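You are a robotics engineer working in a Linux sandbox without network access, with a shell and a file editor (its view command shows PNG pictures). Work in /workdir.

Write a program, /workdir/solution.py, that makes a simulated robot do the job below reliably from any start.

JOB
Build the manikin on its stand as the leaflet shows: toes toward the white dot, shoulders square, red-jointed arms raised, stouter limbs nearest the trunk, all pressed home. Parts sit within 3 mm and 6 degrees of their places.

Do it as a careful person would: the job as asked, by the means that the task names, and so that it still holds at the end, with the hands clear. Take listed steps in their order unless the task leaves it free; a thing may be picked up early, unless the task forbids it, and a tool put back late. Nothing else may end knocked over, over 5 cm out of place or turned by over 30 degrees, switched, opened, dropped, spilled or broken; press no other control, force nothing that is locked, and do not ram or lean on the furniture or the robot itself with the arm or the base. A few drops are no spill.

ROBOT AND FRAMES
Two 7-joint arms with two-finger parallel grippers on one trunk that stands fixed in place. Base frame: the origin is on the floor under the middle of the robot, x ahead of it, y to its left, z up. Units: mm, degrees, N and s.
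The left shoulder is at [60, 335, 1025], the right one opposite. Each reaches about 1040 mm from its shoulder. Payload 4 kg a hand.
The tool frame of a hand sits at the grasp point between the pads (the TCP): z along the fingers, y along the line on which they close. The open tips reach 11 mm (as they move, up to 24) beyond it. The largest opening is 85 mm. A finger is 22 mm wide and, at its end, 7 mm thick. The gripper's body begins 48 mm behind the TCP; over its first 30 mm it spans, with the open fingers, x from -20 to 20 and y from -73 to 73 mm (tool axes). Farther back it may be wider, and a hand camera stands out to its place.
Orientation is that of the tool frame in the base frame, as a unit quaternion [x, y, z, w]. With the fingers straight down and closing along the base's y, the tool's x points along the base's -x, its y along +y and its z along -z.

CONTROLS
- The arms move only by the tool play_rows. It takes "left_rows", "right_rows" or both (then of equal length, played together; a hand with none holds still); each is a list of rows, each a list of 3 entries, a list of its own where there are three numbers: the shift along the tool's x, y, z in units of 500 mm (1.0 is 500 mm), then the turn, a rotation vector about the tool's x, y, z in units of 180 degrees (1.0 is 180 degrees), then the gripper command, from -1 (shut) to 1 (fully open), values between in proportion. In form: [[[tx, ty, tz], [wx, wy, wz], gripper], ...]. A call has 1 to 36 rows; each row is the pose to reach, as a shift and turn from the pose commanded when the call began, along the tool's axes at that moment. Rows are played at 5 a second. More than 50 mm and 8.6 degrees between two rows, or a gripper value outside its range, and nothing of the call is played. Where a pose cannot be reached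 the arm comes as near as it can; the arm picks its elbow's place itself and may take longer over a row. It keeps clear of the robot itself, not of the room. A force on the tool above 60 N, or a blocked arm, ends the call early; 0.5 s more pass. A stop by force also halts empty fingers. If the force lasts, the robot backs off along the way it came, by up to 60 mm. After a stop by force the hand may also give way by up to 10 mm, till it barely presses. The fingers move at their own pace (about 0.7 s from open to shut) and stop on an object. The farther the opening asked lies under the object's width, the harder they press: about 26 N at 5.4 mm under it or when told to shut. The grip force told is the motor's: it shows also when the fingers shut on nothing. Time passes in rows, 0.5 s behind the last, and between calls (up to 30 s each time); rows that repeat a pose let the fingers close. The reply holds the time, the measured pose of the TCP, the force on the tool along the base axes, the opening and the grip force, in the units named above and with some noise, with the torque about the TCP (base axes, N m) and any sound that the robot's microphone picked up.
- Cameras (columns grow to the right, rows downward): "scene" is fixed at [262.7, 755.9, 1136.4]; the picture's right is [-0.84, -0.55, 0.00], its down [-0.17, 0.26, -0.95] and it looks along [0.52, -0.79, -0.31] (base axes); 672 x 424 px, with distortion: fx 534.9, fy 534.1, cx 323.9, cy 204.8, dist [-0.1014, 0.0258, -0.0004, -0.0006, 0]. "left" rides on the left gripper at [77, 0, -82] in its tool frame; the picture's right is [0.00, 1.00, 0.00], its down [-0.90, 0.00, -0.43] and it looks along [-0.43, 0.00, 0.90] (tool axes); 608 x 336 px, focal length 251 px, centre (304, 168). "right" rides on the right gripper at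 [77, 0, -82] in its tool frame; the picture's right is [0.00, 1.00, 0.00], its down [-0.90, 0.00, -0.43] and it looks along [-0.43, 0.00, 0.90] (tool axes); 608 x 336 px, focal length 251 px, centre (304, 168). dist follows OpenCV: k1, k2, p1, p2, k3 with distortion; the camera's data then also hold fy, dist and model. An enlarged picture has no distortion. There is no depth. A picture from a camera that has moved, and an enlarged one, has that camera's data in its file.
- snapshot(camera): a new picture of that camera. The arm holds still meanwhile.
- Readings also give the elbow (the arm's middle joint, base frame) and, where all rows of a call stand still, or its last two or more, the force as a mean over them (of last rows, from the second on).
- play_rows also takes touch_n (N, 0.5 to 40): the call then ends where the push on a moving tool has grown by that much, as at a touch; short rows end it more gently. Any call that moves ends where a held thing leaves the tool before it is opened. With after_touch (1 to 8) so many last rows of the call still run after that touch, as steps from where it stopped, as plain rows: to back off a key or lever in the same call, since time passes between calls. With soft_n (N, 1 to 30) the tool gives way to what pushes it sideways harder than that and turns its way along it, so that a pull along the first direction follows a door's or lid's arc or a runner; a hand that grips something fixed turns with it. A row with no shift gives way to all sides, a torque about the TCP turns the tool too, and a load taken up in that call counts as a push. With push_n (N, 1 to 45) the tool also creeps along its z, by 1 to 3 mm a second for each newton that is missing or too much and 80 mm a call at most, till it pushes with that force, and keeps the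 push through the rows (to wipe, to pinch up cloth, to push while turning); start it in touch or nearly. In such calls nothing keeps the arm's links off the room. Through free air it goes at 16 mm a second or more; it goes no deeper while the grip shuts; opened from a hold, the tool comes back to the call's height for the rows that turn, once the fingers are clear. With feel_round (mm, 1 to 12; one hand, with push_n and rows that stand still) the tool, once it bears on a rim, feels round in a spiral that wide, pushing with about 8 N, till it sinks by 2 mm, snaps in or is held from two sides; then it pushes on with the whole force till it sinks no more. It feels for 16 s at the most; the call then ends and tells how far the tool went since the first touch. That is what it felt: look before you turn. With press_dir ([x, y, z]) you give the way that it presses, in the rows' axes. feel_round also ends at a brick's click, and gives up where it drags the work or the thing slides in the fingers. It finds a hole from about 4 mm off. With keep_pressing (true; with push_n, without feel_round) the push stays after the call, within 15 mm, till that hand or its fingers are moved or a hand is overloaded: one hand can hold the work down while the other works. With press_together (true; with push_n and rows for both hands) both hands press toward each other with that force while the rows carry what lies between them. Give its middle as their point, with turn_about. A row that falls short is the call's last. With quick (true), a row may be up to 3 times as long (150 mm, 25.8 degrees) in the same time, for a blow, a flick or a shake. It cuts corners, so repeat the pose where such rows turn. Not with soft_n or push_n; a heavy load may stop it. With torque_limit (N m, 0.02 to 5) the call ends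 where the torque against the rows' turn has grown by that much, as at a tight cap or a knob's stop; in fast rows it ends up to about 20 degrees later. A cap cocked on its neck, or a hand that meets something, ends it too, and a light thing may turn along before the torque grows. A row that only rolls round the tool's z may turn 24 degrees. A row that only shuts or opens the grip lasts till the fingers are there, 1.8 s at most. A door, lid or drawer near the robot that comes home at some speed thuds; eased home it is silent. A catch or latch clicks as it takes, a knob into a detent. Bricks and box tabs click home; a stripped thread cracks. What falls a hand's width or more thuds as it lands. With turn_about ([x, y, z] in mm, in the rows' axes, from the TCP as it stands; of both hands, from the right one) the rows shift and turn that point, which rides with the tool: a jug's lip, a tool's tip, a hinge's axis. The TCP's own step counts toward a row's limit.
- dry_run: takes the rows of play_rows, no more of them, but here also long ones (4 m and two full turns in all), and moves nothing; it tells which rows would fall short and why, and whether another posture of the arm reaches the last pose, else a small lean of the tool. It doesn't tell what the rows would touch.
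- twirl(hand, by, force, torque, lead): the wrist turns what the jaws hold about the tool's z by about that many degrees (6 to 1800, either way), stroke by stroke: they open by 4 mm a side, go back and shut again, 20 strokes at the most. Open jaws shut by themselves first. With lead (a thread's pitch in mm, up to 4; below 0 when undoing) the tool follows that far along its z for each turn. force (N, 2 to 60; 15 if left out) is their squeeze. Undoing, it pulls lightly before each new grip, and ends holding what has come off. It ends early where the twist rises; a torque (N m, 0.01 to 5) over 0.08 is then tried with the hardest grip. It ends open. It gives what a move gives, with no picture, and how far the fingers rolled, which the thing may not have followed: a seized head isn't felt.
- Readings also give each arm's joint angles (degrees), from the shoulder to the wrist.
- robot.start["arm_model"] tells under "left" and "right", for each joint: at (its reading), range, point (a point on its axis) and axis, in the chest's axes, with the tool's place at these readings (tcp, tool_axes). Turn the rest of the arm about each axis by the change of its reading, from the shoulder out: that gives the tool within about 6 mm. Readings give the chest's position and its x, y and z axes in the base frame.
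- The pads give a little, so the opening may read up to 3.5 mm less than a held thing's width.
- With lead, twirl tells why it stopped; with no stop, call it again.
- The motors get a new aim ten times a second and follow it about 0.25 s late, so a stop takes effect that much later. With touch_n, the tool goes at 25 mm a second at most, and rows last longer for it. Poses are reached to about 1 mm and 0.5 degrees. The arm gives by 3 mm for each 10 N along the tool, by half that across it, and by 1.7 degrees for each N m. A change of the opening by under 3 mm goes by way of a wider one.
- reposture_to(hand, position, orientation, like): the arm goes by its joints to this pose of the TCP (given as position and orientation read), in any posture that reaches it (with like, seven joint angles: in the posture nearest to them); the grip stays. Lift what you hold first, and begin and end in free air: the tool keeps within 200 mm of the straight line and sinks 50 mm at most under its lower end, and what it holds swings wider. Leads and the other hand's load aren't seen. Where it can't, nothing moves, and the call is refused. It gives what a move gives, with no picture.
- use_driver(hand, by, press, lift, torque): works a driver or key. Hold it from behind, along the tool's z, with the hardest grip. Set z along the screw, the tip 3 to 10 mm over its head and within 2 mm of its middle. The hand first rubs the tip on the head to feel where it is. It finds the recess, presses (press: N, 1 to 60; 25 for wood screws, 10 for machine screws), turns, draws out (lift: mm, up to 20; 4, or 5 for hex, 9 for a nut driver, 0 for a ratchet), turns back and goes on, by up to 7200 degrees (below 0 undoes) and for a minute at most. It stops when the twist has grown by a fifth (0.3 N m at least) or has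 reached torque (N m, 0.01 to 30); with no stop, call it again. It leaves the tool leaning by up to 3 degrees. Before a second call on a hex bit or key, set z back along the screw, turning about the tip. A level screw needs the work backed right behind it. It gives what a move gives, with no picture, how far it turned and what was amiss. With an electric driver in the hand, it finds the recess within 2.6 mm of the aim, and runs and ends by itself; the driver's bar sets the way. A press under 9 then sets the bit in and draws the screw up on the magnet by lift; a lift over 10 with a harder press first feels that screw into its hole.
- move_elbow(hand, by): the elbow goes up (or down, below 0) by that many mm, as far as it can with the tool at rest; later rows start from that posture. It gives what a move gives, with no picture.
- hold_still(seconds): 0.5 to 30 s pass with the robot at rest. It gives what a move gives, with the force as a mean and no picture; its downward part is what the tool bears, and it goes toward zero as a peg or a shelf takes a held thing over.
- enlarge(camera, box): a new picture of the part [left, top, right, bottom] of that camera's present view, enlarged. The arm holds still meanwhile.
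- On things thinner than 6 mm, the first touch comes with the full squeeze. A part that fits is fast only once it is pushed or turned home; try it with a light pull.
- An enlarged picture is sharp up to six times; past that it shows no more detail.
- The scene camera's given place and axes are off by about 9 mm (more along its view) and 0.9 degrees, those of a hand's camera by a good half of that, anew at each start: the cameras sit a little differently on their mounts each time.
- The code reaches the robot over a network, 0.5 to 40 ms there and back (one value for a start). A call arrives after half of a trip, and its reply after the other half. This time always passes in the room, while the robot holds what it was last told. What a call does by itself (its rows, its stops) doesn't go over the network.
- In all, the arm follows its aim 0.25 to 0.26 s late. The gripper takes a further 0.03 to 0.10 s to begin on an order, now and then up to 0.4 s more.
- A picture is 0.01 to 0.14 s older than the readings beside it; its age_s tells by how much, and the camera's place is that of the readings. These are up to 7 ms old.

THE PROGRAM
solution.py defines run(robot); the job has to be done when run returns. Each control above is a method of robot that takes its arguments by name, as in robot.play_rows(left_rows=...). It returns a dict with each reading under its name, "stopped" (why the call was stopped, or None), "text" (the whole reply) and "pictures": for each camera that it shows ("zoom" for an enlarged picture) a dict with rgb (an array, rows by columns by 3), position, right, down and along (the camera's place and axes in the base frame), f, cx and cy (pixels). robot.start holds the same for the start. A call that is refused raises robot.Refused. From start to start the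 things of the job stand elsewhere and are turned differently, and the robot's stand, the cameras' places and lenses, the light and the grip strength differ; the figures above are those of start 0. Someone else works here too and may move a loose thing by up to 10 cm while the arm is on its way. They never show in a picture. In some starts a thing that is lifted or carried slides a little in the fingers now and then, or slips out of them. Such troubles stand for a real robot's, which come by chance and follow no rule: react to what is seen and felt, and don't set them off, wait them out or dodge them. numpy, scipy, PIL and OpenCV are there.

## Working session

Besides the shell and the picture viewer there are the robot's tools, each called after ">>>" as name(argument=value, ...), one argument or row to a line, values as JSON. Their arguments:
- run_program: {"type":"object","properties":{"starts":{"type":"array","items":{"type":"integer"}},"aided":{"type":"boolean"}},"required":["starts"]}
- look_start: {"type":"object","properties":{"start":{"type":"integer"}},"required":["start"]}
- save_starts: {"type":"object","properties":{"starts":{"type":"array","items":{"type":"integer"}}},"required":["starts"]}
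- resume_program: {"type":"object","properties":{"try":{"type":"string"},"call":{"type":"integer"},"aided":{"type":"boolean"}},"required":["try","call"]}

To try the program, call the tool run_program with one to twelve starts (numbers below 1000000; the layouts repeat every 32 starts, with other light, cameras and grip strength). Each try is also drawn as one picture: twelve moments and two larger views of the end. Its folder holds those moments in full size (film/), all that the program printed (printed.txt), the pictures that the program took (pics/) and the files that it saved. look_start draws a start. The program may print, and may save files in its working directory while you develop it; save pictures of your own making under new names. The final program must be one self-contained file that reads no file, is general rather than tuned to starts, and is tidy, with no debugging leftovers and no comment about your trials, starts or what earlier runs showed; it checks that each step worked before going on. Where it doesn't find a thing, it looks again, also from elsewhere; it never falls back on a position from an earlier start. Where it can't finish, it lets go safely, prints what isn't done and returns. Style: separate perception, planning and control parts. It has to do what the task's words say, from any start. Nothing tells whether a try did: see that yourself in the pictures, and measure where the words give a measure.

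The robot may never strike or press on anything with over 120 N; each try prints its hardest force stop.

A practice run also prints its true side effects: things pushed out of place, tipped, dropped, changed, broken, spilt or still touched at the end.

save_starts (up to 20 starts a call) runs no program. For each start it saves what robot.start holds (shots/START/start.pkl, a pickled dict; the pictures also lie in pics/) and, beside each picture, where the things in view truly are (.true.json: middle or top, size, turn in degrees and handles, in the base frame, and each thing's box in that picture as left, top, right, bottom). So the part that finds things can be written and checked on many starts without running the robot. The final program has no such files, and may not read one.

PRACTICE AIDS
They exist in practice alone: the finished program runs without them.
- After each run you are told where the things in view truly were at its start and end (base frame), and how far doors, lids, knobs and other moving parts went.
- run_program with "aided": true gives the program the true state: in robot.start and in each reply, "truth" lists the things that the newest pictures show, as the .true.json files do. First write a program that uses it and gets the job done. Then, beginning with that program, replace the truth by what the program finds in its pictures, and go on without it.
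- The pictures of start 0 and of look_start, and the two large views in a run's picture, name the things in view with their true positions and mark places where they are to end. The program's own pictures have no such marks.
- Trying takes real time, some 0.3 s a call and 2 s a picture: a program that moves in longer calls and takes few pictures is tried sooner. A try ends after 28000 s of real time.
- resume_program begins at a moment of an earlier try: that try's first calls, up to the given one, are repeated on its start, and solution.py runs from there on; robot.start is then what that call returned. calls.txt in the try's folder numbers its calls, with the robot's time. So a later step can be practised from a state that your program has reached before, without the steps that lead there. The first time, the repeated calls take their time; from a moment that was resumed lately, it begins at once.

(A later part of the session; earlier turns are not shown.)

```bash
cd /workdir && cat src/4_planning.py
```

```text
# ======================================================================== planning

SIDES = {"left": 1, "right": -1}
WRIST_LENGTH, LONGEST_REACH = 309.5, 724.0
OPEN_TO_PICK, OPEN_TO_RELEASE = 11.0, 3.5
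APPROACH, WITHDRAWAL, HALT, STAND_OFF = 110.0, 60.0, 85.0, 27.0
OVER_TABLE = 640  # held parts are kept beyond this x, well within the table's near edge


def box_distance(points, boxes):
    outside = np.maximum(boxes[:, 0] - points[..., None, :], points[..., None, :] - boxes[:, 1])
    return np.linalg.norm(np.maximum(outside, 0), axis=-1) + np.minimum(outside.max(-1), 0)


def clearance(pose, boxes, bodies, ground, enough=6.0):
    """The smallest gap between boxes at that pose and the bodies or the ground, counted up to enough."""
    shares = np.array(list(itertools.product((0, 0.5, 1), repeat=3)))[:, None]
    points = apply(pose, (boxes[:, 0] + shares * (boxes[:, 1] - boxes[:, 0])).reshape(-1, 3))
    gap = min(enough, (points[:, 2] - ground.level(points, 3)).min())
    if gap < 0:
        return gap
    bodies, to_boxes = [*bodies, *ground.pegs], inverse(pose)
    rough = box_distance(apply(to_boxes, [body.centre for body in bodies]), boxes)
    for body, distances in zip(bodies, rough):
        near = distances - body.kind.radius < gap
        if near.any():
            gap = min(gap, box_distance(apply(to_boxes @ body.pose, body.kind.skin), boxes[near]).min())
    return gap


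class Reach:
    """What tool poses suit an arm.  Poses that have just failed are shunned."""

    def __init__(self, side, shoulder):
        self.side, self.shoulder, self.shunned = side, shoulder, []

    def stretch(self, tool):
        return np.linalg.norm(tool[..., :3, 3] - WRIST_LENGTH * tool[..., :3, 2] - self.shoulder, axis=-1)

    def strain(self, tool):
        """A cost that grows as the arm stretches or twists, infinite out of reach."""
        stretch = np.maximum(self.stretch(tool), self.stretch(tool @ shift(0, 0, -WITHDRAWAL)))
        outward = unit((tool[..., :3, 3] - self.shoulder) * (1, 1, 0))
        twist = abs(wrapped(bearing(tool[..., :3, 1]) + 90 - bearing(outward)))
        cost = (np.maximum(stretch - 670, 0) / 40) ** 2 + (twist / 70) ** 2 + 10 * abs(tool[..., 2, 1])
        cost += np.maximum(-self.side * tool[..., 1, 3] - 80, 0) / 100
        for pose in self.shunned:
            cost += 3 * (np.linalg.norm(((tool - pose) * (1, 1, 1, 0.01)), axis=(-2, -1)) < 0.4)
        possible = (stretch < LONGEST_REACH) & (stretch > 380) & (tool[..., 2, 2] < 0.3)
        return np.where(possible & ((tool[..., :3, 2] * outward).sum(-1) > -0.35), cost, np.inf)

    def drawn_in(self, tool):
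        """The pose, shifted toward the shoulder as far as it takes to be in reach."""
        wrist = tool[:3, 3] - WRIST_LENGTH * tool[:3, 2] - self.shoulder
        return shift(-max(self.stretch(tool) - LONGEST_REACH + 15, 0) * unit(wrist)) @ tool

    def home(self, height):
        return shift(OVER_TABLE, 270 * self.side, height) @ leaning(-10 * self.side, 42)

    def staging(self, tool, table, laden):
        """A pose high over the arm's own side, turned like this one, at which it can change its posture."""
        poses = np.array([frame(tool[:3, :3], (x, 320 * self.side, table + 240)) for x in range(OVER_TABLE if laden else 480, 760, 20)])
        return poses[np.argmin(abs(self.stretch(poses) - 560))]


@dataclass
class Grasp:
    """The tool's pose in the part's frame, the part's width there and its doubt, and how much worse it is than the best."""
    tool: np.ndarray
    width: float
    cost: float = 0.0
    doubt: float = 3.5


def pad_placings(tool, across_jaws, cost, skew=0.0, doubt=3.5):
    """Grasps that bring different points of the pads to the tool's origin; across_jaws is what lies between them."""
    width, middle = np.ptp(across_jaws), (across_jaws.min() + across_jaws.max()) / 2
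    for across, depth in [(0, 11), (0, 7), (0, 4), (5, 6), (-5, 6), (7, 4), (-7, 4), (8, 3), (-8, 3), (9, 2), (-9, 2)]:
        margin = min(11 - abs(across), depth) - width / 3 * np.sin(np.radians(skew))
        near_edge = 0.4 * max(7 - margin, 0) + max(3 - margin, 0)
        yield Grasp(tool @ shift(-across, middle, depth - fingertip(width)), width, cost + near_edge, doubt)


@cache
def grasps(kind, usual):
    """Ways to hold a part with the jaws closing square to its axis, best first: the usual ones, or all."""
    spins = {0: [0], 180: [0, 10, -10, 20, -20, 90], 360: [0, 180] if usual else [0, 180, 90, -90]}[kind.period]
    leans, rolls = ((35, 45), (0,)) if usual else ((25, 35, 45, 55, 65, 72, 80, 90, 100, 115, 135, 155), (0, 180))
    found = []
    for spin, lean, roll, (front, height) in itertools.product(spins, leans, rolls, GRIP_POINTS[kind]):
        tool = shift(0, front, height) @ leaning(90 + spin, lean) @ turn("z", roll)
        around, skew = apply(inverse(tool), kind.skin), abs(wrapped(spin, 90))
        may_roll = skew if kind is HAND else 0
        cost = (skew / 14) ** 2 + abs(lean - 42) / 15 + 0.1 * abs(front) + may_roll
        found += pad_placings(tool, around[np.hypot(around[:, 0], around[:, 2]) < 9, 1], cost, skew)
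    return sorted(found, key=lambda grasp: grasp.cost)


def rough_grasps(part):
    """Ways to pick up a fallen part with level jaws from any side, best first.  It may swing round as they close."""
    found = []
    for heading, lean in itertools.product(range(-120, 121, 12), (5, 20, 35, 50, 65)):
        tool = inverse(part.pose) @ shift(part.centre) @ leaning(heading, lean)
        askew = 4 * np.sin(np.radians(2 * angle_between(tool[:3, 1], UP))) ** 2
        found += pad_placings(tool, apply(inverse(tool), part.kind.skin)[:, 1], askew, doubt=np.inf)
    return sorted(found, key=lambda grasp: grasp.cost)


def best_pose(reach, grasp, poses, gap_at, limit):
    """Of the part's poses the one that costs the least strain and tightness, if that's under the limit: cost and pose."""
    tools = poses @ grasp.tool
    strains, best = reach.strain(tools), (limit, None)
    for index in np.argsort(strains):
        if strains[index] >= best[0]:
            break
        gap = gap_at(tools[index])
        if gap >= 0.5 and strains[index] + 2.5 / gap - 2.5 / 6 < best[0]:
            best = strains[index] + 2.5 / gap - 2.5 / 6, poses[index]
    return best


def plan_taking(reach, grasp, poses, bodies, ground, limit=np.inf):
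    def gap_at(tool):
        gap = clearance(tool, gripper_boxes(grasp.width), bodies, ground)
        return gap if gap < 0.5 else min(gap, clearance(tool, swept(gripper_boxes(grasp.width + OPEN_TO_PICK), APPROACH), bodies, ground))

    return best_pose(reach, grasp, poses, gap_at, limit)


def plan_leaving(reach, grasp, poses, bodies, ground, limit=np.inf):
    def gap_at(tool):
        boxes = gripper_boxes(grasp.width + OPEN_TO_RELEASE)
        gap = clearance(tool, swept(boxes, WITHDRAWAL), bodies, ground)
        return gap if gap < 0.5 else min(gap, *[clearance(shift(rise * UP) @ tool, boxes, bodies, ground) for rise in (5, 11)])

    return best_pose(reach, grasp, poses, gap_at, limit)


@dataclass
class Move:
    """One part's way: the hand, the grasp, and the part's pose as it is taken and as it is left."""
    hand: str
    part: Body
    grasp: Grasp
    taken: np.ndarray
    left: np.ndarray
    cost: float


def best_move(reaches, part, choices, here, there, others, ground, limit=30.0):
    """The best move with one of these grasps from one of the poses here to one there, if it costs under the limit."""
    best = None
    for grasp, (hand, reach) in itertools.product(choices, reaches.items()):
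        least = grasp.cost + reach.strain(there @ grasp.tool).min()
        if least >= limit:
            continue
        cost, taken = plan_taking(reach, grasp, here, others, ground, limit - least)
        if taken is not None:
            more, left = plan_leaving(reach, grasp, there, others, ground, limit - grasp.cost - cost)
            if left is not None:
                limit = grasp.cost + cost + more
                best = Move(hand, part, grasp, taken, left, limit)
    return best


def plan_move(reaches, part, goals, bodies, ground):
    """The best way for either hand to bring a part to one of the goal poses, or None."""
    others = [body for body in bodies if body is not part]
    here, there = part.pose @ alike(part.kind), np.concatenate([goal @ alike(part.kind) for goal in goals])
    usual = best_move(reaches, part, grasps(part.kind, True), here, there, others, ground)
    if usual and usual.cost < 8:
        return usual
    return best_move(reaches, part, grasps(part.kind, False), here, there, others, ground, usual.cost if usual else 30) or usual


def plan_step(reaches, parts, seats, bodies, ground):
    """The next move of a leaflet's step, chosen so that the step's other part can follow: the move and its seat's index."""
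    options = []
    for part, seat in itertools.product(parts, range(len(seats))):
        move = plan_move(reaches, part, [seats[seat]], bodies, ground)
        if move is None:
            continue
        rest = [body for body in bodies if body is not part] + [Body(part.kind, move.left)]
        later = [plan_move(reaches, other, [seats[1 - seat]], rest, ground) for other in parts if other is not part and len(seats) > 1]
        options.append((move.cost + sum(then.cost if then else 30 for then in later), move, seat))
    return min(options, key=lambda option: option[0], default=(0, None, None))[1:]


def plan_turn(reaches, part, angle, bodies, ground):
    """The best way to grip a part where it stands and turn it by that angle about its axis, or None."""
    others, poses = [body for body in bodies if body is not part], part.pose @ alike(part.kind)
    ends = [(pose[None], pose[None] @ turn("z", angle)) for pose in poses] if part.kind.period else [(poses, poses)]
    moves = [best_move(reaches, part, grasps(part.kind, False), here, there, others, ground) for here, there in ends]
    return min(filter(None, moves), key=lambda move: move.cost, default=None)


def free_spot(side, bodies, ground):
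    """A roomy, level spot in easy reach on that side."""
    spots = np.array([(x, y * side, 0.0) for x in range(620, 730, 10) for y in range(100, 440, 10)])
    spots[:, 2] = ground.level(spots)
    room = np.min([np.linalg.norm((spots - body.centre)[:, :2], axis=1) - body.kind.radius for body in [*bodies, *ground.pegs]], 0)
    level = ground.level(spots, 35) == ground.level(spots, -35)
    return spots[np.argmax(np.minimum(room, 60) - 100 * ~level - 0.08 * np.linalg.norm(spots[:, :2] - (660, 220 * side), axis=1))]


def ways_to_set_down(kind):
    """Orientations in which a part can be let go, each with the one that it then rests in.  A foot drops on its sole."""
    tilts = [turn("x", 40), turn("x", -40), turn("y", 28), turn("y", -28)] if kind is FOOT else []
    ways = [(rest, rest) for rest in kind.rests] + [(tilt, np.eye(4)) for tilt in tilts]
    return [(turn("z", heading) @ held, turn("z", heading) @ rest) for held, rest in ways for heading in (-90, 0, 180, 90)]


def plan_relay(reaches, part, seats, bodies, ground):
    """A move that sets a part down anew: so that it can go on to one of the seats, or at least nearer.  None if there is none."""
    others, options = [body for body in bodies if body is not part], []
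    for side, (held, rest) in itertools.product(SIDES.values(), ways_to_set_down(part.kind)):
        spot = free_spot(side, others, ground)
        move = plan_move(reaches, part, [part.kind.set_down(held, spot)], bodies, ground)
        if move:
            onward = plan_move(reaches, Body(part.kind, part.kind.set_down(rest, spot)), seats, others, ground)
            options.append((move.cost + (onward.cost if onward else 40 + 10 * rest[0, 2]), move))
    return min(options, key=lambda option: option[0], default=(0, None))[1]


def plan_rescue(reaches, part, bodies, ground):
    """A move that brings a part that is hard to get at into the open, lying as it does.  None if there is none."""
    others = [body for body in bodies if body is not part]
    spots = [free_spot(side, others, ground) for side in SIDES.values()]
    there = [part.kind.set_down(turn("z", heading) @ frame(part.pose[:3, :3]), spot) for spot in spots for heading in range(0, 360, 20)]
    return best_move(reaches, part, rough_grasps(part), part.pose[None], np.array(there), others, ground)


def between(start, end, step=35.0, twist=7.5):
    """Poses along the straight way from start to end, without start."""
    change = step_of(inverse(start) @ end)
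    count = int(np.ceil(max(np.linalg.norm(change[:3]) / step, np.linalg.norm(change[3:]) / twist, 1)))
    return list(start @ pose_of(np.arange(1, count + 1)[:, None] / count * change))


def at_height(pose, height):
    return shift(max(height - pose[2, 3], 0) * UP) @ pose


def room_about(tool, opening, held, bodies, ground):
    """The clearance of a hand and of the body that it holds (in the tool frame), counted up to 14."""
    gap = clearance(tool, gripper_boxes(opening), bodies, ground, 14)
    if held is not None:
        bounds = np.array([[held.kind.points.min(0), held.kind.points.max(0)]])
        gap = min(gap, clearance(tool @ held.pose, bounds, bodies, ground, 14))
    return gap


def halt_before(reach, start, above, opening, held, bodies, ground):
    """Where a hand that comes from start waits, well clear of the figure, before it goes on to the pose above the pin."""
    from_side = (start - above)[1, 3] * reach.side > 30
    away = unit(np.array([-0.2, reach.side, 0])) if from_side else np.array([-1.0, 0, 0])
    poses = [reach.drawn_in(shift(HALT * away + rise * UP) @ above) for rise in (10, 35, 70, 120)]
    return next((pose for pose in poses if room_about(pose, opening, held, bodies, ground) > 12), poses[-1])


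def stand_off(above, opening, held, bodies, ground):
    """A pose from which the hand's camera sees the held part and its pin, with a clear way on to the pose above the pin."""
    def room(pose):
        return min(room_about(tool, opening, held, bodies, ground) for tool in between(above, pose, 6))

    back = -STAND_OFF * unit(above[:3, 2] * (1, 1, 0))
    poses = [shift(apply(turn("z", swing), back) + rise * UP) @ above for rise in (0, 25, 70) for swing in (0, 45, -45, 85, -85)]
    enough = min(room(above), 2) - 0.3
    return next((pose for pose in poses if room(pose) >= enough), above)


def route(reach, start, end, opening, bodies, ground, held=None):
    """Waypoints from start to end that keep the hand, and the body it holds, clear."""
    def gap_at(tool):
        return room_about(tool, opening, held, bodies, ground)

    def shortfall(way):
        poses = [pose for a, b in zip([start] + way, way) for pose in between(a, b, 10, 5)]
        return max(min(14, *[gap - 1 + 0.2 * np.linalg.norm(pose[:3, 3] - last[:3, 3]) for last, gap in ends]) - gap_at(pose)
                   for pose in poses)

    ends = [(start, gap_at(start)), (end, gap_at(end))]
    top = max(start[2, 3], end[2, 3])
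    ways = [[end]]
    for rise in (0, 25, 55, 100):
        over = [at_height(start, top + rise), at_height(end, top + rise)]
        ways += [[over[0], end], [over[1], end], over + [end]]
    for rise in (0, 60, 130):
        ways.append([at_height(start, top + rise), reach.home(max(top + rise, ground.table + 150)), at_height(end, top + rise), end])
    tried = []
    for way in ways:
        tried.append(shortfall(way))
        if tried[-1] <= 0:
            return way
    return ways[int(np.argmin(tried))]


def looking_at(point, heading, lean, distance, above=0.0, aside=0.0, roll=0.0):
    """The tool pose from which the camera sees the point that far above and aside of its picture's middle."""
    tool = leaning(heading, lean) @ turn("z", roll)
    ray = unit(np.array([np.tan(np.radians(aside)), -np.tan(np.radians(above)), 1]))
    return shift(point - apply(tool @ CAMERA_MOUNT, ray * distance)) @ tool


def hands_apart(one, other):
    """The gap between two hands at these tool poses, each taken from its fingers to behind its wrist."""
    spine = np.array([[0, 0, z] for z in range(0, -400, -30)] + [[70, 0, -85]])
    return np.linalg.norm(apply(one, spine)[:, None] - apply(other, spine), axis=2).min() - 120


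def studying_poses(reach, spot, other_hand, bodies, ground):
    """Clear poses from which a hand sees a spot on the table from different sides."""
    def suits(pose):
        return (310 < reach.stretch(pose) < LONGEST_REACH - 10 and hands_apart(pose, other_hand) > 30
                and clearance(pose, gripper_boxes(20), bodies, ground, 20) >= 20)

    heading = np.clip(bearing(spot - reach.shoulder), -30, 30)
    for leans, above, aside in (((50, 40, 30, 20), 0, 35), ((56, 46, 36, 26), 20, 15), ((25, 35, 45), 3, 0),
                                ((56, 46, 36, 26), 20, -15), ((50, 40, 30, 20), 0, -35)):
        poses = (looking_at(spot, heading, lean, 290, above, aside) for lean in leans)
        yield from itertools.islice(filter(suits, poses), 1)


def watching_pose(reach, point, table, busy=()):
    """A pose from which a hand sees the point from its own side, clear of the other hand's busy poses."""
    poses = []
    for distance, direction in ((250, 70), (260, 85), (290, 95), (340, 95), (420, 85)):
        tool = leaning(-reach.side * (direction - 45), 50)
        eye = point - apply(turn("z", -reach.side * direction), [distance, 0, 0])
        eye[2] = max(point[2] + 0.66 * distance, table + 215)
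        poses.append(reach.drawn_in(shift(eye - apply(tool, CAMERA_MOUNT[:3, 3])) @ tool))
        if all(hands_apart(poses[-1], pose) > 50 for pose in busy):
            break
    return poses[-1]


class Joints:
    """An arm's joints, to name the posture that it should take."""

    def __init__(self, model, chest, side):
        self.side, self.at, self.limits = side, np.array(model["at"]), np.transpose(model["range"])
        self.points, self.axes = apply(chest, model["point"]), unit(np.array(model["axis"]) @ chest[:3, :3].T)
        self.tool = chest @ frame(np.transpose(model["tool_axes"]), model["tcp"])

    def forward(self, angles):
        """The tool's pose and the joints' places."""
        pose, places = np.eye(4), []
        for point, axis, change in zip(self.points, self.axes, angles - self.at):
            places.append(apply(pose, point))
            pose = pose @ shift(point) @ pose_of(np.r_[0, 0, 0, axis * change]) @ shift(-point)
        return pose @ self.tool, places

    def postures(self, goal, swivel=40):
        """Sets of joint angles for a tool pose, best first, with the elbow swung outward from straight up."""
        def misses(angles):
            tool, (_, shoulder, _, elbow, _, wrist, _) = self.forward(angles)
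            outward = unit(np.cross(UP, wrist - shoulder))
            upward = np.cross(unit(wrist - shoulder), outward)
            swung = np.degrees(np.arctan2((elbow - shoulder) @ outward * self.side, (elbow - shoulder) @ upward))
            return np.r_[step_of(inverse(goal) @ tool) * (1, 1, 1, 3, 3, 3), 0.1 * (swung - swivel)]

        wrists = [(90, 40, -70), (20, 40, 90), (90, 40, 140), (-60, -40, 70), (-60, -40, -70), (90, -40, 0)]
        tries = [least_squares(misses, [-20, 55, -55, 95, *wrist], bounds=self.limits, max_nfev=40) for wrist in wrists]
        found = []
        for result in sorted(tries, key=lambda result: round(result.cost, 1)):
            if not found or result.cost < 20 and all(abs(result.x - angles).max() > 60 for angles in found):
                found.append(result.x)
        return found
```

```bash
cd /workdir && cat src/5_control.py
```

```text
# ========================================================================= control

class Setback(Exception):
    """A step did not work; looking again and trying anew may help."""


class Missing(Setback):
    """A part was not found, although the whole table has been searched."""


class Arm:
    """One arm with its gripper and camera."""

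    def __init__(self, robot, name):
        self.robot, self.name, self.reading = robot, name, robot.start
        chest = frame(np.transpose(robot.start["chest axes"]), robot.start["chest position"])
        self.joints = Joints(robot.start["arm_model"][name], chest, SIDES[name])
        self.reach = Reach(SIDES[name], self.joints.points[1])
        self.mount, self.bias = Mount(), np.zeros(3)
        self.opening, self.held, self.snaps = 85.0, None, 0

    # ----- readings

    def call(self, control, **arguments):
        try:
            return getattr(self.robot, control)(**arguments)
        except self.robot.Refused as refusal:
            raise Setback(f"the {self.name} arm refused: {refusal}")

    def note(self, reading):
        """Takes in the reply to a move, and gives why that was stopped, if it was."""
        self.reading = reading
        heard = "".join(re.findall("^heard.*", reading["text"], re.MULTILINE))
        self.snaps += heard.count("snap") - heard.count("pop")
        if self.held and (self.width < 3 or "left the tool" in (reading["stopped"] or "")):
            lost, self.held = self.held, None
            raise Setback(f"the {lost.kind.name} slipped out of the fingers")
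        return reading["stopped"]

    def read(self, what):
        return np.array(self.reading[f"{self.name}_{what}"], float)

    @property
    def pose(self):
        """The tool's pose in the frame in which the cameras measure."""
        return frame(Rotation.from_quat(self.read("orientation")).as_matrix(), self.read("position") + self.bias)

    @property
    def width(self):
        return float(self.read("gripper_width"))

    @property
    def force(self):
        return self.read("mean force" if f"{self.name}_mean force" in self.reading else "contact_force")

    @property
    def load(self):
        """The held part where it is now."""
        return Body(self.held.kind, self.pose @ self.held.pose)

    # ----- moves

    def rows(self, poses):
        steps = [step_of(inverse(self.pose) @ pose) for pose in poses]
        command = float(np.clip(self.opening / 42.5 - 1, -1, 1))
        return {f"{self.name}_rows": [[(step[:3] / 500).tolist(), (step[3:] / 180).tolist(), command] for step in steps]}

    def play(self, poses, **options):
        return self.note(self.call("play_rows", **self.rows(poses), **options))

    def can_follow(self, way):
        verdict = self.call("dry_run", **self.rows(way))["text"]
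        return all(float(mm) < 3 and float(degrees) < 2 for mm, degrees in re.findall(r"short by ([\d.]+) mm and ([\d.]+)", verdict))

    def follow(self, way, step=35.0, **options):
        """Moves along the waypoints; gives why it was stopped, if it was."""
        poses = [pose for a, b in zip([self.pose] + way, way) for pose in between(a, b, step, 7)]
        while poses:
            batch, poses = poses[:18], poses[18:]
            stopped = self.play(batch + batch[-1:] * (1 if poses else 2), **options)
            if stopped:
                return stopped
        return None

    def go(self, *way, step=35.0, **options):
        """Moves along the waypoints through free air, and makes sure that it has arrived."""
        for way in (list(way), [way[-1]], [way[-1]]):
            stopped = self.follow(way, step, **options)
            if stopped:
                raise Setback(f"the {self.name} arm was {stopped}")
            miss = step_of(inverse(self.pose) @ way[-1])
            if np.linalg.norm(miss[:3]) < 3 and np.linalg.norm(miss[3:]) < 2:
                return
        raise Setback(f"the {self.name} arm does not reach its pose")

    def nudge(self, offset):
        """A short shift in the base frame, from the pose last commanded."""
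        poses = between(self.pose, shift(offset) @ self.pose, 1.5)
        self.play(poses + poses[-1:] * 2)

    def settle(self, pose, within):
        """Nudges the tool, whose joints move by small jumps, till it is that near the pose: ahead, along the jaws and up."""
        axes = np.array([np.cross(pose[:3, 1], UP), pose[:3, 1], UP])
        for _ in range(5):
            miss = pose[:3, 3] - self.pose[:3, 3]
            if np.linalg.norm(axes @ miss / within) < 1:
                return
            self.nudge(0.6 * miss)

    def reposture(self, pose, like):
        """Goes to a pose by the joints, into the posture nearest to those angles; gives whether there was a way."""
        try:
            reading = self.robot.reposture_to(hand=self.name, position=(pose[:3, 3] - self.bias).tolist(), like=like.tolist(),
                                              orientation=Rotation.from_matrix(pose[:3, :3]).as_quat().tolist())
        except self.robot.Refused:
            return False
        return not self.note(reading)

    def set_fingers(self, opening):
        self.opening = float(np.clip(opening, 0, 85))
        self.play([self.pose] * 3)

    def grip(self, kind, grasp):
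        self.snaps = 0
        self.set_fingers(0)
        if self.width < 3 or abs(self.width - grasp.width + 1) > grasp.doubt:
            self.set_fingers(grasp.width + OPEN_TO_PICK)
            raise Setback(f"the fingers missed the {kind.name}")
        self.held = Body(kind, inverse(grasp.tool))

    def let_go(self, by=OPEN_TO_RELEASE):
        self.held = None
        self.set_fingers(self.width + by)

    def withdraw(self):
        self.go(*[self.pose @ shift(0, 0, -distance) for distance in (3, 8, 16, 30, WITHDRAWAL)])

    def ease(self, rest, down):
        """Gives way to what pushes the tool sideways, while going down by so much; gives the force then."""
        self.nudge(0.17 * (self.force - rest) * (1, 1, 0) - down * UP)
        return self.force - rest

    def unload(self, rest):
        """Backs off until the tool barely presses."""
        for _ in range(8):
            force = self.force - rest
            if force[2] < 2.5 and np.linalg.norm(force[:2]) < 1.5:
                return
            self.ease(rest, -np.clip(0.7 * (force[2] - 1.5), 0, 5))

    # ----- pictures

    def take_in(self, picture):
        view = View(picture, self.mount)
        self.bias = view.tool[:3, 3] - self.read("position")
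        return view

    def snapshot(self):
        return self.take_in(self.call("snapshot", camera=self.name)["pictures"][self.name])

    def zoom(self, points, margin=12.0):
        """An enlarged picture of those of the points that are in view, with a margin in mm; None if there are none."""
        whole = self.robot.start["pictures"][self.name]
        size = np.array(whole["rgb"].shape[1::-1])
        seen = apply(inverse(self.pose @ CAMERA_MOUNT @ pose_of(self.mount.step)), np.atleast_2d(points))
        seen = seen[seen[:, 2] > 30]
        pixels = np.array([whole["cx"], whole["cy"]]) + whole["f"] * seen[:, :2] / seen[:, 2:]
        pixels = pixels[((pixels > 0) & (pixels < size)).all(1)]
        if not len(pixels):
            return None
        share = np.clip(((np.ptp(pixels, axis=0) + 2 * margin * whole["f"] / seen[:, 2].mean()) / size).max(), 1 / 6, 1)
        corner = np.clip((pixels.min(0) + pixels.max(0) - share * size) / 2, 0, size * (1 - share))
        box = np.r_[corner, corner + share * size].round().astype(int).tolist()
        return self.take_in(self.call("enlarge", camera=self.name, box=box)["pictures"]["zoom"])


class Insertion:
    """Puts the held part on its pin by feel.  seat is the tool's pose with the part home.

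    A part is home when it snaps; the hip block, or a part that may have snapped before, when it stands a firm push.
    A part that is put on loosely is left short of its snap."""

    def __init__(self, arm, seat, again=False, loosely=False):
        self.arm, self.seat, self.rest, self.home = arm, seat, arm.force, False
        self.pin_length = 15 if arm.held.kind is HIP else 8
        self.silent, self.loosely = again or arm.held.kind is HIP, loosely

    @property
    def offset(self):
        return self.arm.pose[:3, 3] - self.seat[:3, 3]

    @property
    def on_pin(self):
        return self.home or self.offset[2] < self.pin_length - 2

    def press(self):
        """Presses down, giving way sideways, till the part is home or goes no farther; gives whether it is on the pin."""
        arm, goal = self.arm, 3.3 if self.loosely else -0.5
        for _ in range(14):
            if self.offset[2] > max(goal + 1, 3) and (arm.force - self.rest)[2] < 1:
                arm.follow([shift((goal - self.offset[2]) * UP) @ arm.pose], step=1.5, touch_n=4)
            if self.loosely and self.offset[2] <= goal + 1:
                break
            down = self.offset[2] < 1.5 and arm.snaps > 0
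            push = arm.ease(self.rest, 0.0 if down else np.clip(0.4 * (arm.force - self.rest)[2], 1.5, 3))[2]
            self.home = arm.snaps > 0 or self.silent and self.offset[2] < 1.5 and push > 6
            if self.home and self.offset[2] < 1.5 or push > (10 if self.on_pin else 5):
                break
            if self.offset[2] < -5:
                raise Setback(f"the {arm.held.kind.name} meets no pin")
        on_pin = self.on_pin
        arm.unload(self.rest)
        return on_pin

    def find_pin(self):
        """Lowers the part; while it lands on its rim, hops to where the pin most likely is.  Gives whether it went on."""
        aims = np.mgrid[-3:3.1:0.25, -3:3.1:0.25].reshape(2, -1).T
        chance = (1 + (aims ** 2).sum(1) / 2) ** -3

        def catches(offsets):
            return 1 / (1 + (np.linalg.norm(offsets, axis=-1) / 1.1) ** 4)

        height = self.pin_length + 1.7
        for _ in range(4):
            above = shift(aims[np.argmax(catches(aims[:, None] - aims) @ chance)], height) @ self.seat
            self.arm.go(at_height(self.arm.pose, above[2, 3]), above, step=3)
            self.arm.settle(above, (0.5, 0.5, 1.2))
            if self.press():
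                return True
            chance *= 1 - 0.9 * catches(aims - self.offset[:2])
            height = max(height, self.offset[2] + 2)
        return False
```

```bash
cd /workdir && sed -n 1,260p src/6_job.py
```

```text
# ============================================================================= job

# For the left hand: heading, lean, distance, the stand's angles above and aside in the picture, and roll.
CALIBRATION_VIEWS = [(-26, 40, 290, 0, 0, 0), (-20, 62, 260, 0, 0, 0), (-50, 45, 220, -5, 0, 0), (-26, 45, 230, 0, 0, 45),
                     (-26, 45, 230, 0, 0, -45), (10, 36, 200, -5, 0, 0), (-25, 50, 300, 13, 34, 0)]
# For the left hand, where it looks over the table from: x, y, height above the table, heading and lean.
LOOKOUTS = [(540, 300, 160, -10, 52), (490, 220, 170, 15, 45), (600, 420, 160, -40, 45), (600, 220, 160, 15, 45),
            (760, 300, 200, -40, 35)]
PATIENCE, RESEATS = 8, 5


class Workplace:
    """The arms, and what they have seen of the things on the table."""

    def __init__(self, robot):
        self.arms = {name: Arm(robot, name) for name in SIDES}
        self.figure, self.ground, self.loose = None, None, []

    @property
    def bodies(self):
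        return self.figure.bodies + self.loose

    @property
    def hands(self):
        arms = self.arms.values()
        return [fingers(arm.pose, arm.width) for arm in arms] + [arm.load for arm in arms if arm.held]

    @property
    def reaches(self):
        return {name: arm.reach for name, arm in self.arms.items()}

    def other(self, arm):
        return next(other for other in self.arms.values() if other is not arm)

    def look(self, points, margin=12.0):
        return [view for view in (arm.zoom(points, margin) for arm in self.arms.values()) if view]

    def travel(self, arm, pose, *onward):
        """Takes a clear way to the pose, in a posture in which the arm can go on through the onward poses."""
        def way_to(goal):
            return route(arm.reach, arm.pose, goal, arm.width if arm.held else arm.opening, self.bodies, self.ground, arm.held)

        way = way_to(pose)
        if not arm.can_follow(way + list(onward)):
            retreat = way_to(arm.reach.staging(arm.pose, self.ground.table, arm.held))
            arm.follow(retreat if arm.can_follow(retreat) else way_to(at_height(arm.pose, self.ground.table + 200)))
            for like in arm.joints.postures([pose, *onward][-1]):
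                arm.reposture(arm.reach.staging(pose, self.ground.table, arm.held), like)
                way = way_to(pose)
                if arm.can_follow(way + list(onward)):
                    break
            else:
                raise Setback(f"the {arm.name} arm finds no posture for its way")
        arm.go(*way)

    def watch(self, arm, point, busy=()):
        arm.opening = 0 if arm.held else 20
        self.travel(arm, watching_pose(arm.reach, point, self.ground.table, busy))

    def lookout(self, arm, index, table):
        x, y, height, heading, lean = LOOKOUTS[index]
        if arm.held and x < OVER_TABLE:
            x, lean = OVER_TABLE, 38
        return shift(x, y * arm.reach.side, table + height) @ leaning(heading * arm.reach.side, lean)

    def tour(self):
        """Takes both hands from lookout to lookout, and yields the number of each."""
        for index in range(len(LOOKOUTS)):
            for arm in self.arms.values():
                arm.opening = 0 if arm.held else 20
                self.travel(arm, self.lookout(arm, index, self.ground.table))
            yield index

    def sight_stand(self, arm, table):
        """Looks at the stand from all round; gives the views in which it was found, each with the stand as seen."""
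        side, sightings = arm.reach.side, []
        spots = (spot_stand(looking.snapshot(), table) for looking in (arm, self.other(arm)))
        middle = next((spot for spot in spots if spot is not None), None)
        for heading, lean, distance, above, aside, roll in CALIBRATION_VIEWS if middle is not None else ():
            pose = looking_at(middle, heading * side, lean, distance, above, aside * side, roll)
            if arm.can_follow([pose]):
                arm.go(pose)
                view = arm.zoom(middle + STAND_RADIUS * np.array([[1, 0, 0], [-1, 0, 0], [0, 1, 0], [0, -1, 0]]), 22)
                guesses = [guess for guess in (middle, spot_stand(view, table)) if guess is not None]
                found = max((find_stand(view, guess, self.hands) for guess in guesses), key=lambda found: found.support)
                if found.good:
                    sightings.append((view, found.body))
                    middle = apply(found.body.pose, (0, -6, 0))
        arm.go(self.lookout(arm, 0, table))
        return sightings

    def set_up(self):
        """Measures the cameras' mounts and the table's height on the stand."""
        for arm in self.arms.values():
            pose = self.lookout(arm, 0, USUAL_TABLE_HEIGHT)
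            if not any(arm.reposture(pose, like) for like in arm.joints.postures(pose)):
                arm.go(pose)
        sightings = [self.sight_stand(arm, USUAL_TABLE_HEIGHT) for arm in self.arms.values()]
        if min(map(len, sightings)) < 5:
            raise Setback("the stand was not seen from all round")
        mounts = [arm.mount for arm in self.arms.values()]
        stand, misfit = calibrate(sightings[0] + sightings[1], mounts)
        if misfit > 1.5:
            for arm in self.arms.values():
                arm.mount = Mount()
            raise Setback("the views of the stand disagree")
        self.figure, self.ground = Figure(stand), Ground(stand.pose[2, 3] - STAND_HEIGHT, stand)

    def find_figure(self):
        """Finds the stand, with what is built on it, where it was or anywhere else; gives whether it did."""
        whole = joined(self.figure.bodies)
        guesses = [whole.pose]
        for arm in self.arms.values():
            middle = spot_stand(arm.snapshot(), self.ground.table)
            view = None if middle is None else arm.zoom(middle, 80)
            if view:
                pose = levelled(find_stand(view, middle, self.hands).body.pose)
                pose[2, 3] = whole.pose[2, 3]
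                if all(abs(step_of(inverse(guess) @ pose)).max() > 3 for guess in guesses):
                    guesses.append(pose)
        bodies = [Body(whole.kind, pose) for pose in guesses]
        found = max((fit(body, self.look(body.points), [2, 2, 0, 0, 0, 2], self.hands) for body in bodies), key=lambda found: found.support)
        if found.good:
            self.figure.move(levelled(found.body.pose) @ inverse(whole.pose))
        return found.good

    def wanted(self):
        """How many parts of each kind the figure lacks that are neither seen nor held."""
        wanted = Counter({kind: len(places) for kind, places in self.figure.open_steps()})
        return wanted - Counter(body.kind for body in self.loose + [arm.held for arm in self.arms.values() if arm.held])

    def recognise(self, view, former):
        """Adds those of the parts that stood on pegs before which the view shows there still."""
        for body in [body for body in former if view.shows(view.project(body.points)).all()]:
            found = fit(body, [view], [0.7, 0.7, 0.1, 0, 0, 2 * (body.kind.period > 0)], self.bodies + self.hands)
            if found.support > 0.8:
                former.remove(body)
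                self.loose.append(found.body)

    def scan(self, arm, former):
        """Adds the parts that the arm sees standing on their pegs; gives the spots where it sees other wood."""
        ground, hands, unexplained = self.ground, self.hands, []
        spots = [patch.spot for patch in patches(arm.snapshot(), ground, self.bodies + hands)
                 if 555 < patch.spot[0] < 1010 and -90 < patch.spot[1] * arm.reach.side < 590]
        while spots:
            first = min(spots, key=lambda spot: abs(spot[1]))
            group = [spot for spot in spots if abs(spot[0] - first[0]) < 50 and abs(spot[1] - first[1]) < 130]
            spots = [spot for spot in spots if not any(spot is member for member in group)]
            view = arm.zoom(group, 42)
            if view is None:
                continue
            self.recognise(view, former)
            for patch in patches(view, ground, self.bodies + hands):
                if min(np.linalg.norm(patch.spot - spot) for spot in group) < 20:
                    body = find_standing(view, patch, list(self.wanted()), ground, self.bodies + hands) if patch.whole else None
                    if body and (not ground.pegs or ground.on_peg(body)):
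                        self.loose.append(body)
                    else:
                        unexplained.append(patch.spot)
        return unexplained

    def study(self, arm, spot):
        """Looks at a spot from all round, and adds the parts that lie there."""
        views = []
        for pose in studying_poses(arm.reach, spot, self.other(arm).pose, self.bodies, self.ground):
            way = route(arm.reach, arm.pose, pose, arm.opening, self.bodies, self.ground, arm.held)
            if arm.can_follow(way):
                arm.go(*way)
                views.append(arm.zoom(spot, 50))
        while len(views) > 1 and self.wanted() and (body := find_fallen(views, spot, list(self.wanted()), self.ground, self.bodies)):
            self.loose.append(body)

    def survey(self):
        """Looks over the table anew, from as many places as it takes to find all the parts that the figure lacks.

        Spots at the table's wooden edge and toward the leaflet, which shows drawn parts, are studied last."""
        ground, spots, studied = self.ground, [], []
        former = [body for body in self.loose if ground.on_peg(body)]
        for index in self.tour():
            if index == 0:
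                mats = [mat for arm in self.arms.values() for mat in find_mats(arm.snapshot(), ground.table)
                        if mat.centre[1] * arm.reach.side > 0]
                ground.mats, self.loose = mats if len(mats) >= len(ground.mats) else ground.mats, []
            spots += [spot for arm in self.arms.values() for spot in self.scan(arm, former)]
            for spot in sorted(spots, key=lambda spot: abs(spot[0] - 730)):
                due = 568 < spot[0] < 925 or index == len(LOOKOUTS) - 1
                if due and self.wanted() and all(np.linalg.norm(spot - other) > 20 for other in studied):
                    studied.append(spot)
                    self.study(self.arms["left" if spot[1] > 0 else "right"], spot)
            if not self.wanted():
                break
        if not ground.pegs:
            ground.pegs = [Body(PEG, body.pose) for body in self.loose if body.upright]


class Builder:
    """Builds the figure part by part."""

    def __init__(self, robot):
        self.work = Workplace(robot)
        self.unpressed, self.reseated = set(), Counter()
        self.begun = self.retried = False

    # ----- measuring

    def see_part(self, arm, part):
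        """Measures anew the pose of a part that is to be gripped."""
        work, kind = self.work, part.kind
        view = arm.zoom(part.points)
        spread = [2, 2, 0.1, 0, 0, max(kind.turn_per_mm, 3 * (kind.period > 0 or not part.upright))]
        others = [body for body in work.bodies if body is not part] + work.hands
        found = fit(part, [view] if view else [], spread, others)
        if not found.good:
            raise Setback(f"the {kind.name} is not where it was")
        part.pose = found.body.pose

    def see_bearers(self, view, place):
        """Measures where the figure stands, by what is to bear the part; gives whether the view shows enough of that."""
        figure = self.work.figure
        bearers = figure.bearers(place)
        whole, others = joined(bearers), [body for body in figure.bodies if body not in bearers] + self.work.hands
        found = fit(whole, [view] if view else [], [0.8, 0.8, 0.1, 0, 0, 0], others, wide=figure.stand not in bearers)
        if found.good:
            figure.move(shift((found.body.centre - whole.centre) * (1, 1, 0)))
        elif sum(map(len, found.hits)) > 30:
            raise Setback("the figure is not where it was")
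        return found.good

    def see_held(self, arm, views):
        """Measures how the part lies in the fingers; it may have slid far, and a hand may have rolled."""
        load, jaws, found = arm.load, arm.pose[:3, 1], None
        ahead = unit(np.cross(jaws, load.pose[:3, 2]))
        about = frame(np.column_stack([ahead, jaws, np.cross(ahead, jaws)]), apply(load.pose, (0, *GRIP_POINTS[load.kind][0])))
        others = self.work.figure.bodies + self.work.hands[:2]
        spin = min(load.kind.turn_per_mm, 4)
        tries = [(0, [1, 0.5, 1, 3, 1, spin]), (0, [2.5, 0.7, 2.5, 4, 5, 2 * spin]), (0, [5, 1, 5, 4, 14, 3 * spin])]
        tries += [(roll, [2, 0.7, 2, 3, 3, 2 * spin]) for roll in (-70, -35, 35, 70) if load.kind is HAND]
        for roll, spread in tries:
            looser = fit(Body(load.kind, load.pose @ turn("z", roll)), views, spread, others, about)
            if found is None or looser.support > found.support + 0.06:
                found = looser
            if found.support > 0.87:
                break
        if not found.good:
            raise Setback(f"the {load.kind.name} is not seen in the fingers")
        arm.held = Body(load.kind, inverse(arm.pose) @ found.body.pose)

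    def aim(self, arm, place):
        """Measures the pin and the held part against each other, with the arm's own camera and the other one's."""
        figure, watcher = self.work.figure, self.work.other(arm)
        seat, bearers = figure.seat(place)[:3, 3], figure.bearers(place)
        points = np.vstack([arm.load.points, seat - 25 * UP, seat + 10 * UP])
        own, aside = arm.zoom(points), watcher.zoom(points)
        seen = self.see_bearers(own, place)
        others = [body for body in figure.bodies if body not in bearers] + self.work.hands
        seen_aside = aside is not None and register(aside, joined(bearers), others)
        if not (seen or seen_aside):
            raise Setback("the figure is not to be seen")
        self.see_held(arm, [own, aside] if seen_aside else [own])
```

```bash
cd /workdir && sed -n 261,520p src/6_job.py
```

```text
    def examine(self, place, kind, views):
        """Notes what the views show at a place: whether a part is there, how it is turned, and whether it stands proud."""
        figure = self.work.figure
        seat, known = figure.seat(place), figure.parts.get(place)
        part, doubt = known or Body(kind, shift(2 * UP) @ seat), 1 if known else 2
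        others = [body for body in figure.bodies if body is not part] + self.work.hands
        found = fit(part, views, [0.8, 0.8, 1.3 * doubt, 0.3, 0.3, 2 * doubt ** 2 * kind.turn_per_mm], others)
        gap = found.body.pose[2, 3] - seat[2, 3]
        if found.good:
            if gap > 2.5 or not known:
                self.unpressed.add(place)
            figure.put(place, kind, figure.twist(found.body), max(gap, 0) * (place in self.unpressed))
        elif known and found.hits and found.support < 0.4:
            del figure.parts[place]

    def inspect(self):
        """Looks the figure over from the bottom up, also at the next free pins, on which a slipped part may have dropped."""
        work, figure, watched = self.work, self.work.figure, -np.inf
        for kind, height, across in LEAFLET:
            places = [(x, height) for x in across]
            for place in places:
                if not figure.bearers(place):
                    figure.parts.pop(place, None)
            next_up = [free for _, frees in figure.open_steps()[:1] for free in frees]
            places = [place for place in places if figure.bearers(place) and (place in figure.parts or place in next_up)]
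            if places and height > watched + 30:
                watched = height + 60
                for arm in work.arms.values():
                    work.watch(arm, apply(figure.stand.pose, watched * UP))
            views = work.look(np.vstack([apply(figure.seat(place), kind.points) for place in places])) if places else []
            for place in places:
                self.examine(place, kind, views)

    # ----- handling

    def prepare(self, arm, tools, goal):
        """Sends the other arm to watch the goal from where it is in the way of none of the tool's poses."""
        arm.reach.shunned += tools
        busy = [tool @ shift(0, 0, -distance) for tool in tools for distance in (0, APPROACH)]
        self.work.watch(self.work.other(arm), goal[:3, 3] + 15 * UP, busy)

    def take(self, arm, move):
        """Closes in on a part, measuring it on the way, and grips it."""
        part, grasp = move.part, move.grasp
        part.pose, arm.opening = move.taken, grasp.width + OPEN_TO_PICK
        for distance in (APPROACH, 45):
            self.work.travel(arm, arm.reach.drawn_in(part.pose @ grasp.tool @ shift(0, 0, -distance)), part.pose @ grasp.tool)
            self.see_part(arm, part)
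        tool = part.pose @ grasp.tool
        arm.go(*[tool @ shift(0, 0, -distance) for distance in (35, 20, 5, 0)], touch_n=6)
        arm.settle(tool, (1, 0.4, 1))
        arm.grip(part.kind, grasp)

    def pick(self, arm, move):
        self.take(arm, move)
        self.work.loose.remove(move.part)
        self.begun, self.retried = True, False
        arm.go(shift(25 * UP) @ arm.pose, step=10)

    def mount(self, arm, place, goal):
        """Brings the held part to its place, where its pose is to be about goal, and presses it home.

        A hand's turn can't be told well between the fingers, so it is only put on loosely for now."""
        work, figure, kind = self.work, self.work.figure, arm.held.kind
        spin = frame((inverse(figure.seat(place)) @ goal)[:3, :3])
        lift = shift((21 if kind is HIP else 14) * UP)

        def at_seat():
            return figure.seat(place) @ spin @ inverse(arm.held.pose)

        def turn_needed():
            return np.linalg.norm(step_of(inverse(arm.pose) @ at_seat())[3:])

        work.travel(arm, halt_before(arm.reach, arm.pose, lift @ at_seat(), arm.width, arm.held, work.bodies, work.ground), at_seat())
        self.see_bearers(work.other(arm).zoom([goal[:3, 3] - 25 * UP, goal[:3, 3] + 10 * UP], 25), place)
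        for _ in range(3):
            work.travel(arm, stand_off(lift @ at_seat(), arm.width, arm.held, work.bodies, work.ground))
            self.aim(arm, place)
            if kind is HAND and turn_needed() > 20:
                spin = frame((inverse(figure.seat(place)) @ levelled(arm.load.pose))[:3, :3])
            if turn_needed() > 30 or clearance(at_seat(), gripper_boxes(arm.width), figure.bodies, work.ground) < -0.5:
                raise Setback(f"the {kind.name} has slid too far in the fingers")
            arm.go(lift @ at_seat(), step=15)
            insertion = Insertion(arm, at_seat(), loosely=kind is HAND)
            if insertion.find_pin():
                return self.leave(arm, place, insertion.home)
            arm.go(lift @ at_seat(), step=5)
        raise Setback(f"the {kind.name} does not find its pin")

    def leave(self, arm, place, home):
        """Lets go of a part on its pin, and looks at how it sits."""
        figure, kind = self.work.figure, arm.held.kind
        figure.put(place, kind, figure.twist(arm.load))
        self.unpressed.add(place)
        arm.let_go(OPEN_TO_PICK if kind is HAND else OPEN_TO_RELEASE)
        arm.withdraw()
        if home or arm.snaps > 0:
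            self.unpressed.remove(place)
        self.examine(place, kind, self.work.look(figure.parts[place].points))
        if place not in figure.parts:
            raise Setback(f"the {kind.name} is not seen at its place")

    def reseat(self, place):
        """Grips a part that sits loose on its pin, and turns it square or, if it is that, presses it home."""
        work, figure = self.work, self.work.figure
        seat, part = figure.seat(place), figure.parts[place]
        self.reseated[place] += 1
        move = plan_turn(work.reaches, part, -figure.twist(part), work.bodies, work.ground)
        if move is None:
            return
        arm, grasp = work.arms[move.hand], move.grasp
        self.prepare(arm, [move.taken @ grasp.tool, move.left @ grasp.tool], seat)
        self.take(arm, move)
        twist = figure.twist(part) if part.kind is not HIP else 0
        way = [part.pose @ turn("z", angle) @ grasp.tool for angle in np.linspace(0, -twist, int(abs(twist) / 3) + 2)[1:]]
        only_turn, home = abs(twist) > 5 and self.reseated[place] < RESEATS - 1, False
        try:
            if abs(twist) > 2:
                arm.go(*way)
            if not only_turn:
                down = shift((seat[2, 3] - part.pose[2, 3]) * UP)
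                insertion = Insertion(arm, down @ way[-1], again=self.reseated[place] > 1)
                insertion.press()
                home = insertion.home
        except Setback:
            arm.let_go()
            raise
        self.leave(arm, place, home)
        if abs(twist) > 2 and not arm.snaps:
            raise Setback(f"the stand may have turned with the {part.kind.name}")

    def set_down(self, arm, pose):
        """Lowers the held part till it touches, at about that pose, and lets go."""
        tool = pose @ inverse(arm.held.pose)
        self.work.travel(arm, shift(30 * UP) @ tool, tool)
        rest = arm.force
        arm.follow([shift(-10 * UP) @ tool], step=2.5, touch_n=1.5)
        arm.unload(rest)
        arm.let_go(OPEN_TO_RELEASE + 4)
        arm.withdraw()

    def put_away(self, arm):
        """Sets the held part down on free ground: upright if that can be done."""
        work, kind = self.work, arm.held.kind
        grasp, spot = Grasp(inverse(arm.held.pose), arm.width), free_spot(arm.reach.side, work.bodies, work.ground)
        poses = (plan_leaving(arm.reach, grasp, kind.set_down(held, spot) @ alike(kind), work.bodies, work.ground)[1]
                 for held, _ in ways_to_set_down(kind))
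        hanging = kind.set_down(leaning(0, 30) @ frame(arm.held.pose[:3, :3]), spot)
        self.set_down(arm, next((pose for pose in poses if pose is not None), hanging))

    def carry_on(self, arm):
        """Mounts the part that the arm still holds after a setback, or else puts it away."""
        work, kind = self.work, arm.held.kind
        grasp = Grasp(inverse(arm.held.pose), arm.width)
        options = [(*plan_leaving(arm.reach, grasp, work.figure.seat(place) @ alike(kind), work.bodies, work.ground), place)
                   for due, places in work.figure.open_steps()[:1] if due is kind for place in places]
        _, goal, place = min(options, key=lambda option: option[0], default=(0, None, None))
        if goal is None or self.retried:
            self.put_away(arm)
            raise Setback(f"the {kind.name} was put down to be taken anew")
        self.retried = True
        self.prepare(arm, [goal @ grasp.tool], goal)
        self.mount(arm, place, goal)

    def add_part(self, kind, places):
        work = self.work
        parts = [body for body in work.loose if body.kind is kind]
        if not parts:
            raise Missing(f"no {kind.name} is to be seen")
        seats = [work.figure.seat(place) for place in places]
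        move, index = plan_step(work.reaches, parts, seats, work.bodies, work.ground)
        move = move or plan_relay(work.reaches, parts[0], seats, work.bodies, work.ground)
        move = move or plan_rescue(work.reaches, parts[0], work.bodies, work.ground)
        if move is None:
            raise Setback(f"no {kind.name} can be taken")
        arm = work.arms[move.hand]
        self.prepare(arm, [move.taken @ move.grasp.tool, move.left @ move.grasp.tool], seats[index or 0])
        self.pick(arm, move)
        if index is None:
            self.set_down(arm, move.left)
            raise Setback(f"the {kind.name} was laid out for a better grasp")
        self.mount(arm, places[index], move.left)

    # ----- the order of the work

    def next_task(self):
        """What is to be done next, as a method and its arguments; None if nothing is."""
        tasks = [(self.carry_on, arm) for arm in self.work.arms.values() if arm.held]
        tasks += [(self.reseat, place) for place in self.work.figure.parts if place in self.unpressed and self.reseated[place] < RESEATS]
        tasks += [(self.add_part, *step) for step in self.work.figure.open_steps()]
        return tasks[0] if tasks else None

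    def take_stock(self):
        """Takes the hands out of the work and looks at everything anew."""
        work = self.work
        if work.figure is None:
            work.set_up()
        for arm in work.arms.values():
            if arm.pose[0, 3] > 560:
                arm.follow([shift(20 * UP) @ arm.pose if arm.held else arm.pose @ shift(0, 0, -40)], step=8)
        if not any(work.find_figure() for _ in work.tour()):
            raise Setback("the stand is not to be seen")
        if self.begun:
            self.inspect()
        if work.figure.open_steps():
            work.survey()

    def build(self):
        """Adds part after part.  After a setback, and at the end, it looks at everything anew."""
        setbacks = 0
        for _ in range(5 * PATIENCE):
            try:
                self.take_stock()
                if not self.next_task():
                    return
                while task := self.next_task():
                    self.perform(*task)
                    setbacks = 0
            except Setback as setback:
                print(f"Looking again: {setback}.")
                setbacks += 3 if isinstance(setback, Missing) else 1
                if setbacks > PATIENCE:
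                    return

    def perform(self, method, *arguments):
        method(*arguments)
        for arm in self.work.arms.values():
            arm.reach.shunned = []

    def finish(self):
        """Lets go of what is held, takes the hands clear, and tells what isn't done."""
        work = self.work
        if work.figure is None:
            print("Not done: the stand was not found.")
            return
        faults = [f"one {kind.name} is not mounted" for kind, places in work.figure.open_steps() for _ in places]
        faults += [f"one {part.kind.name} is not square and home" for place, part in work.figure.parts.items()
                   if place in self.unpressed or abs(work.figure.twist(part)) > 6]
        for arm in work.arms.values():
            try:
                if arm.held:
                    self.put_away(arm)
                work.travel(arm, work.lookout(arm, 0, work.ground.table + 60))
            except Setback as setback:
                faults.append(str(setback))
        print("Not done: " + "; ".join(faults) + "." if faults else "The manikin is built.")


def run(robot):
    builder = Builder(robot)
    builder.build()
    builder.finish()
```

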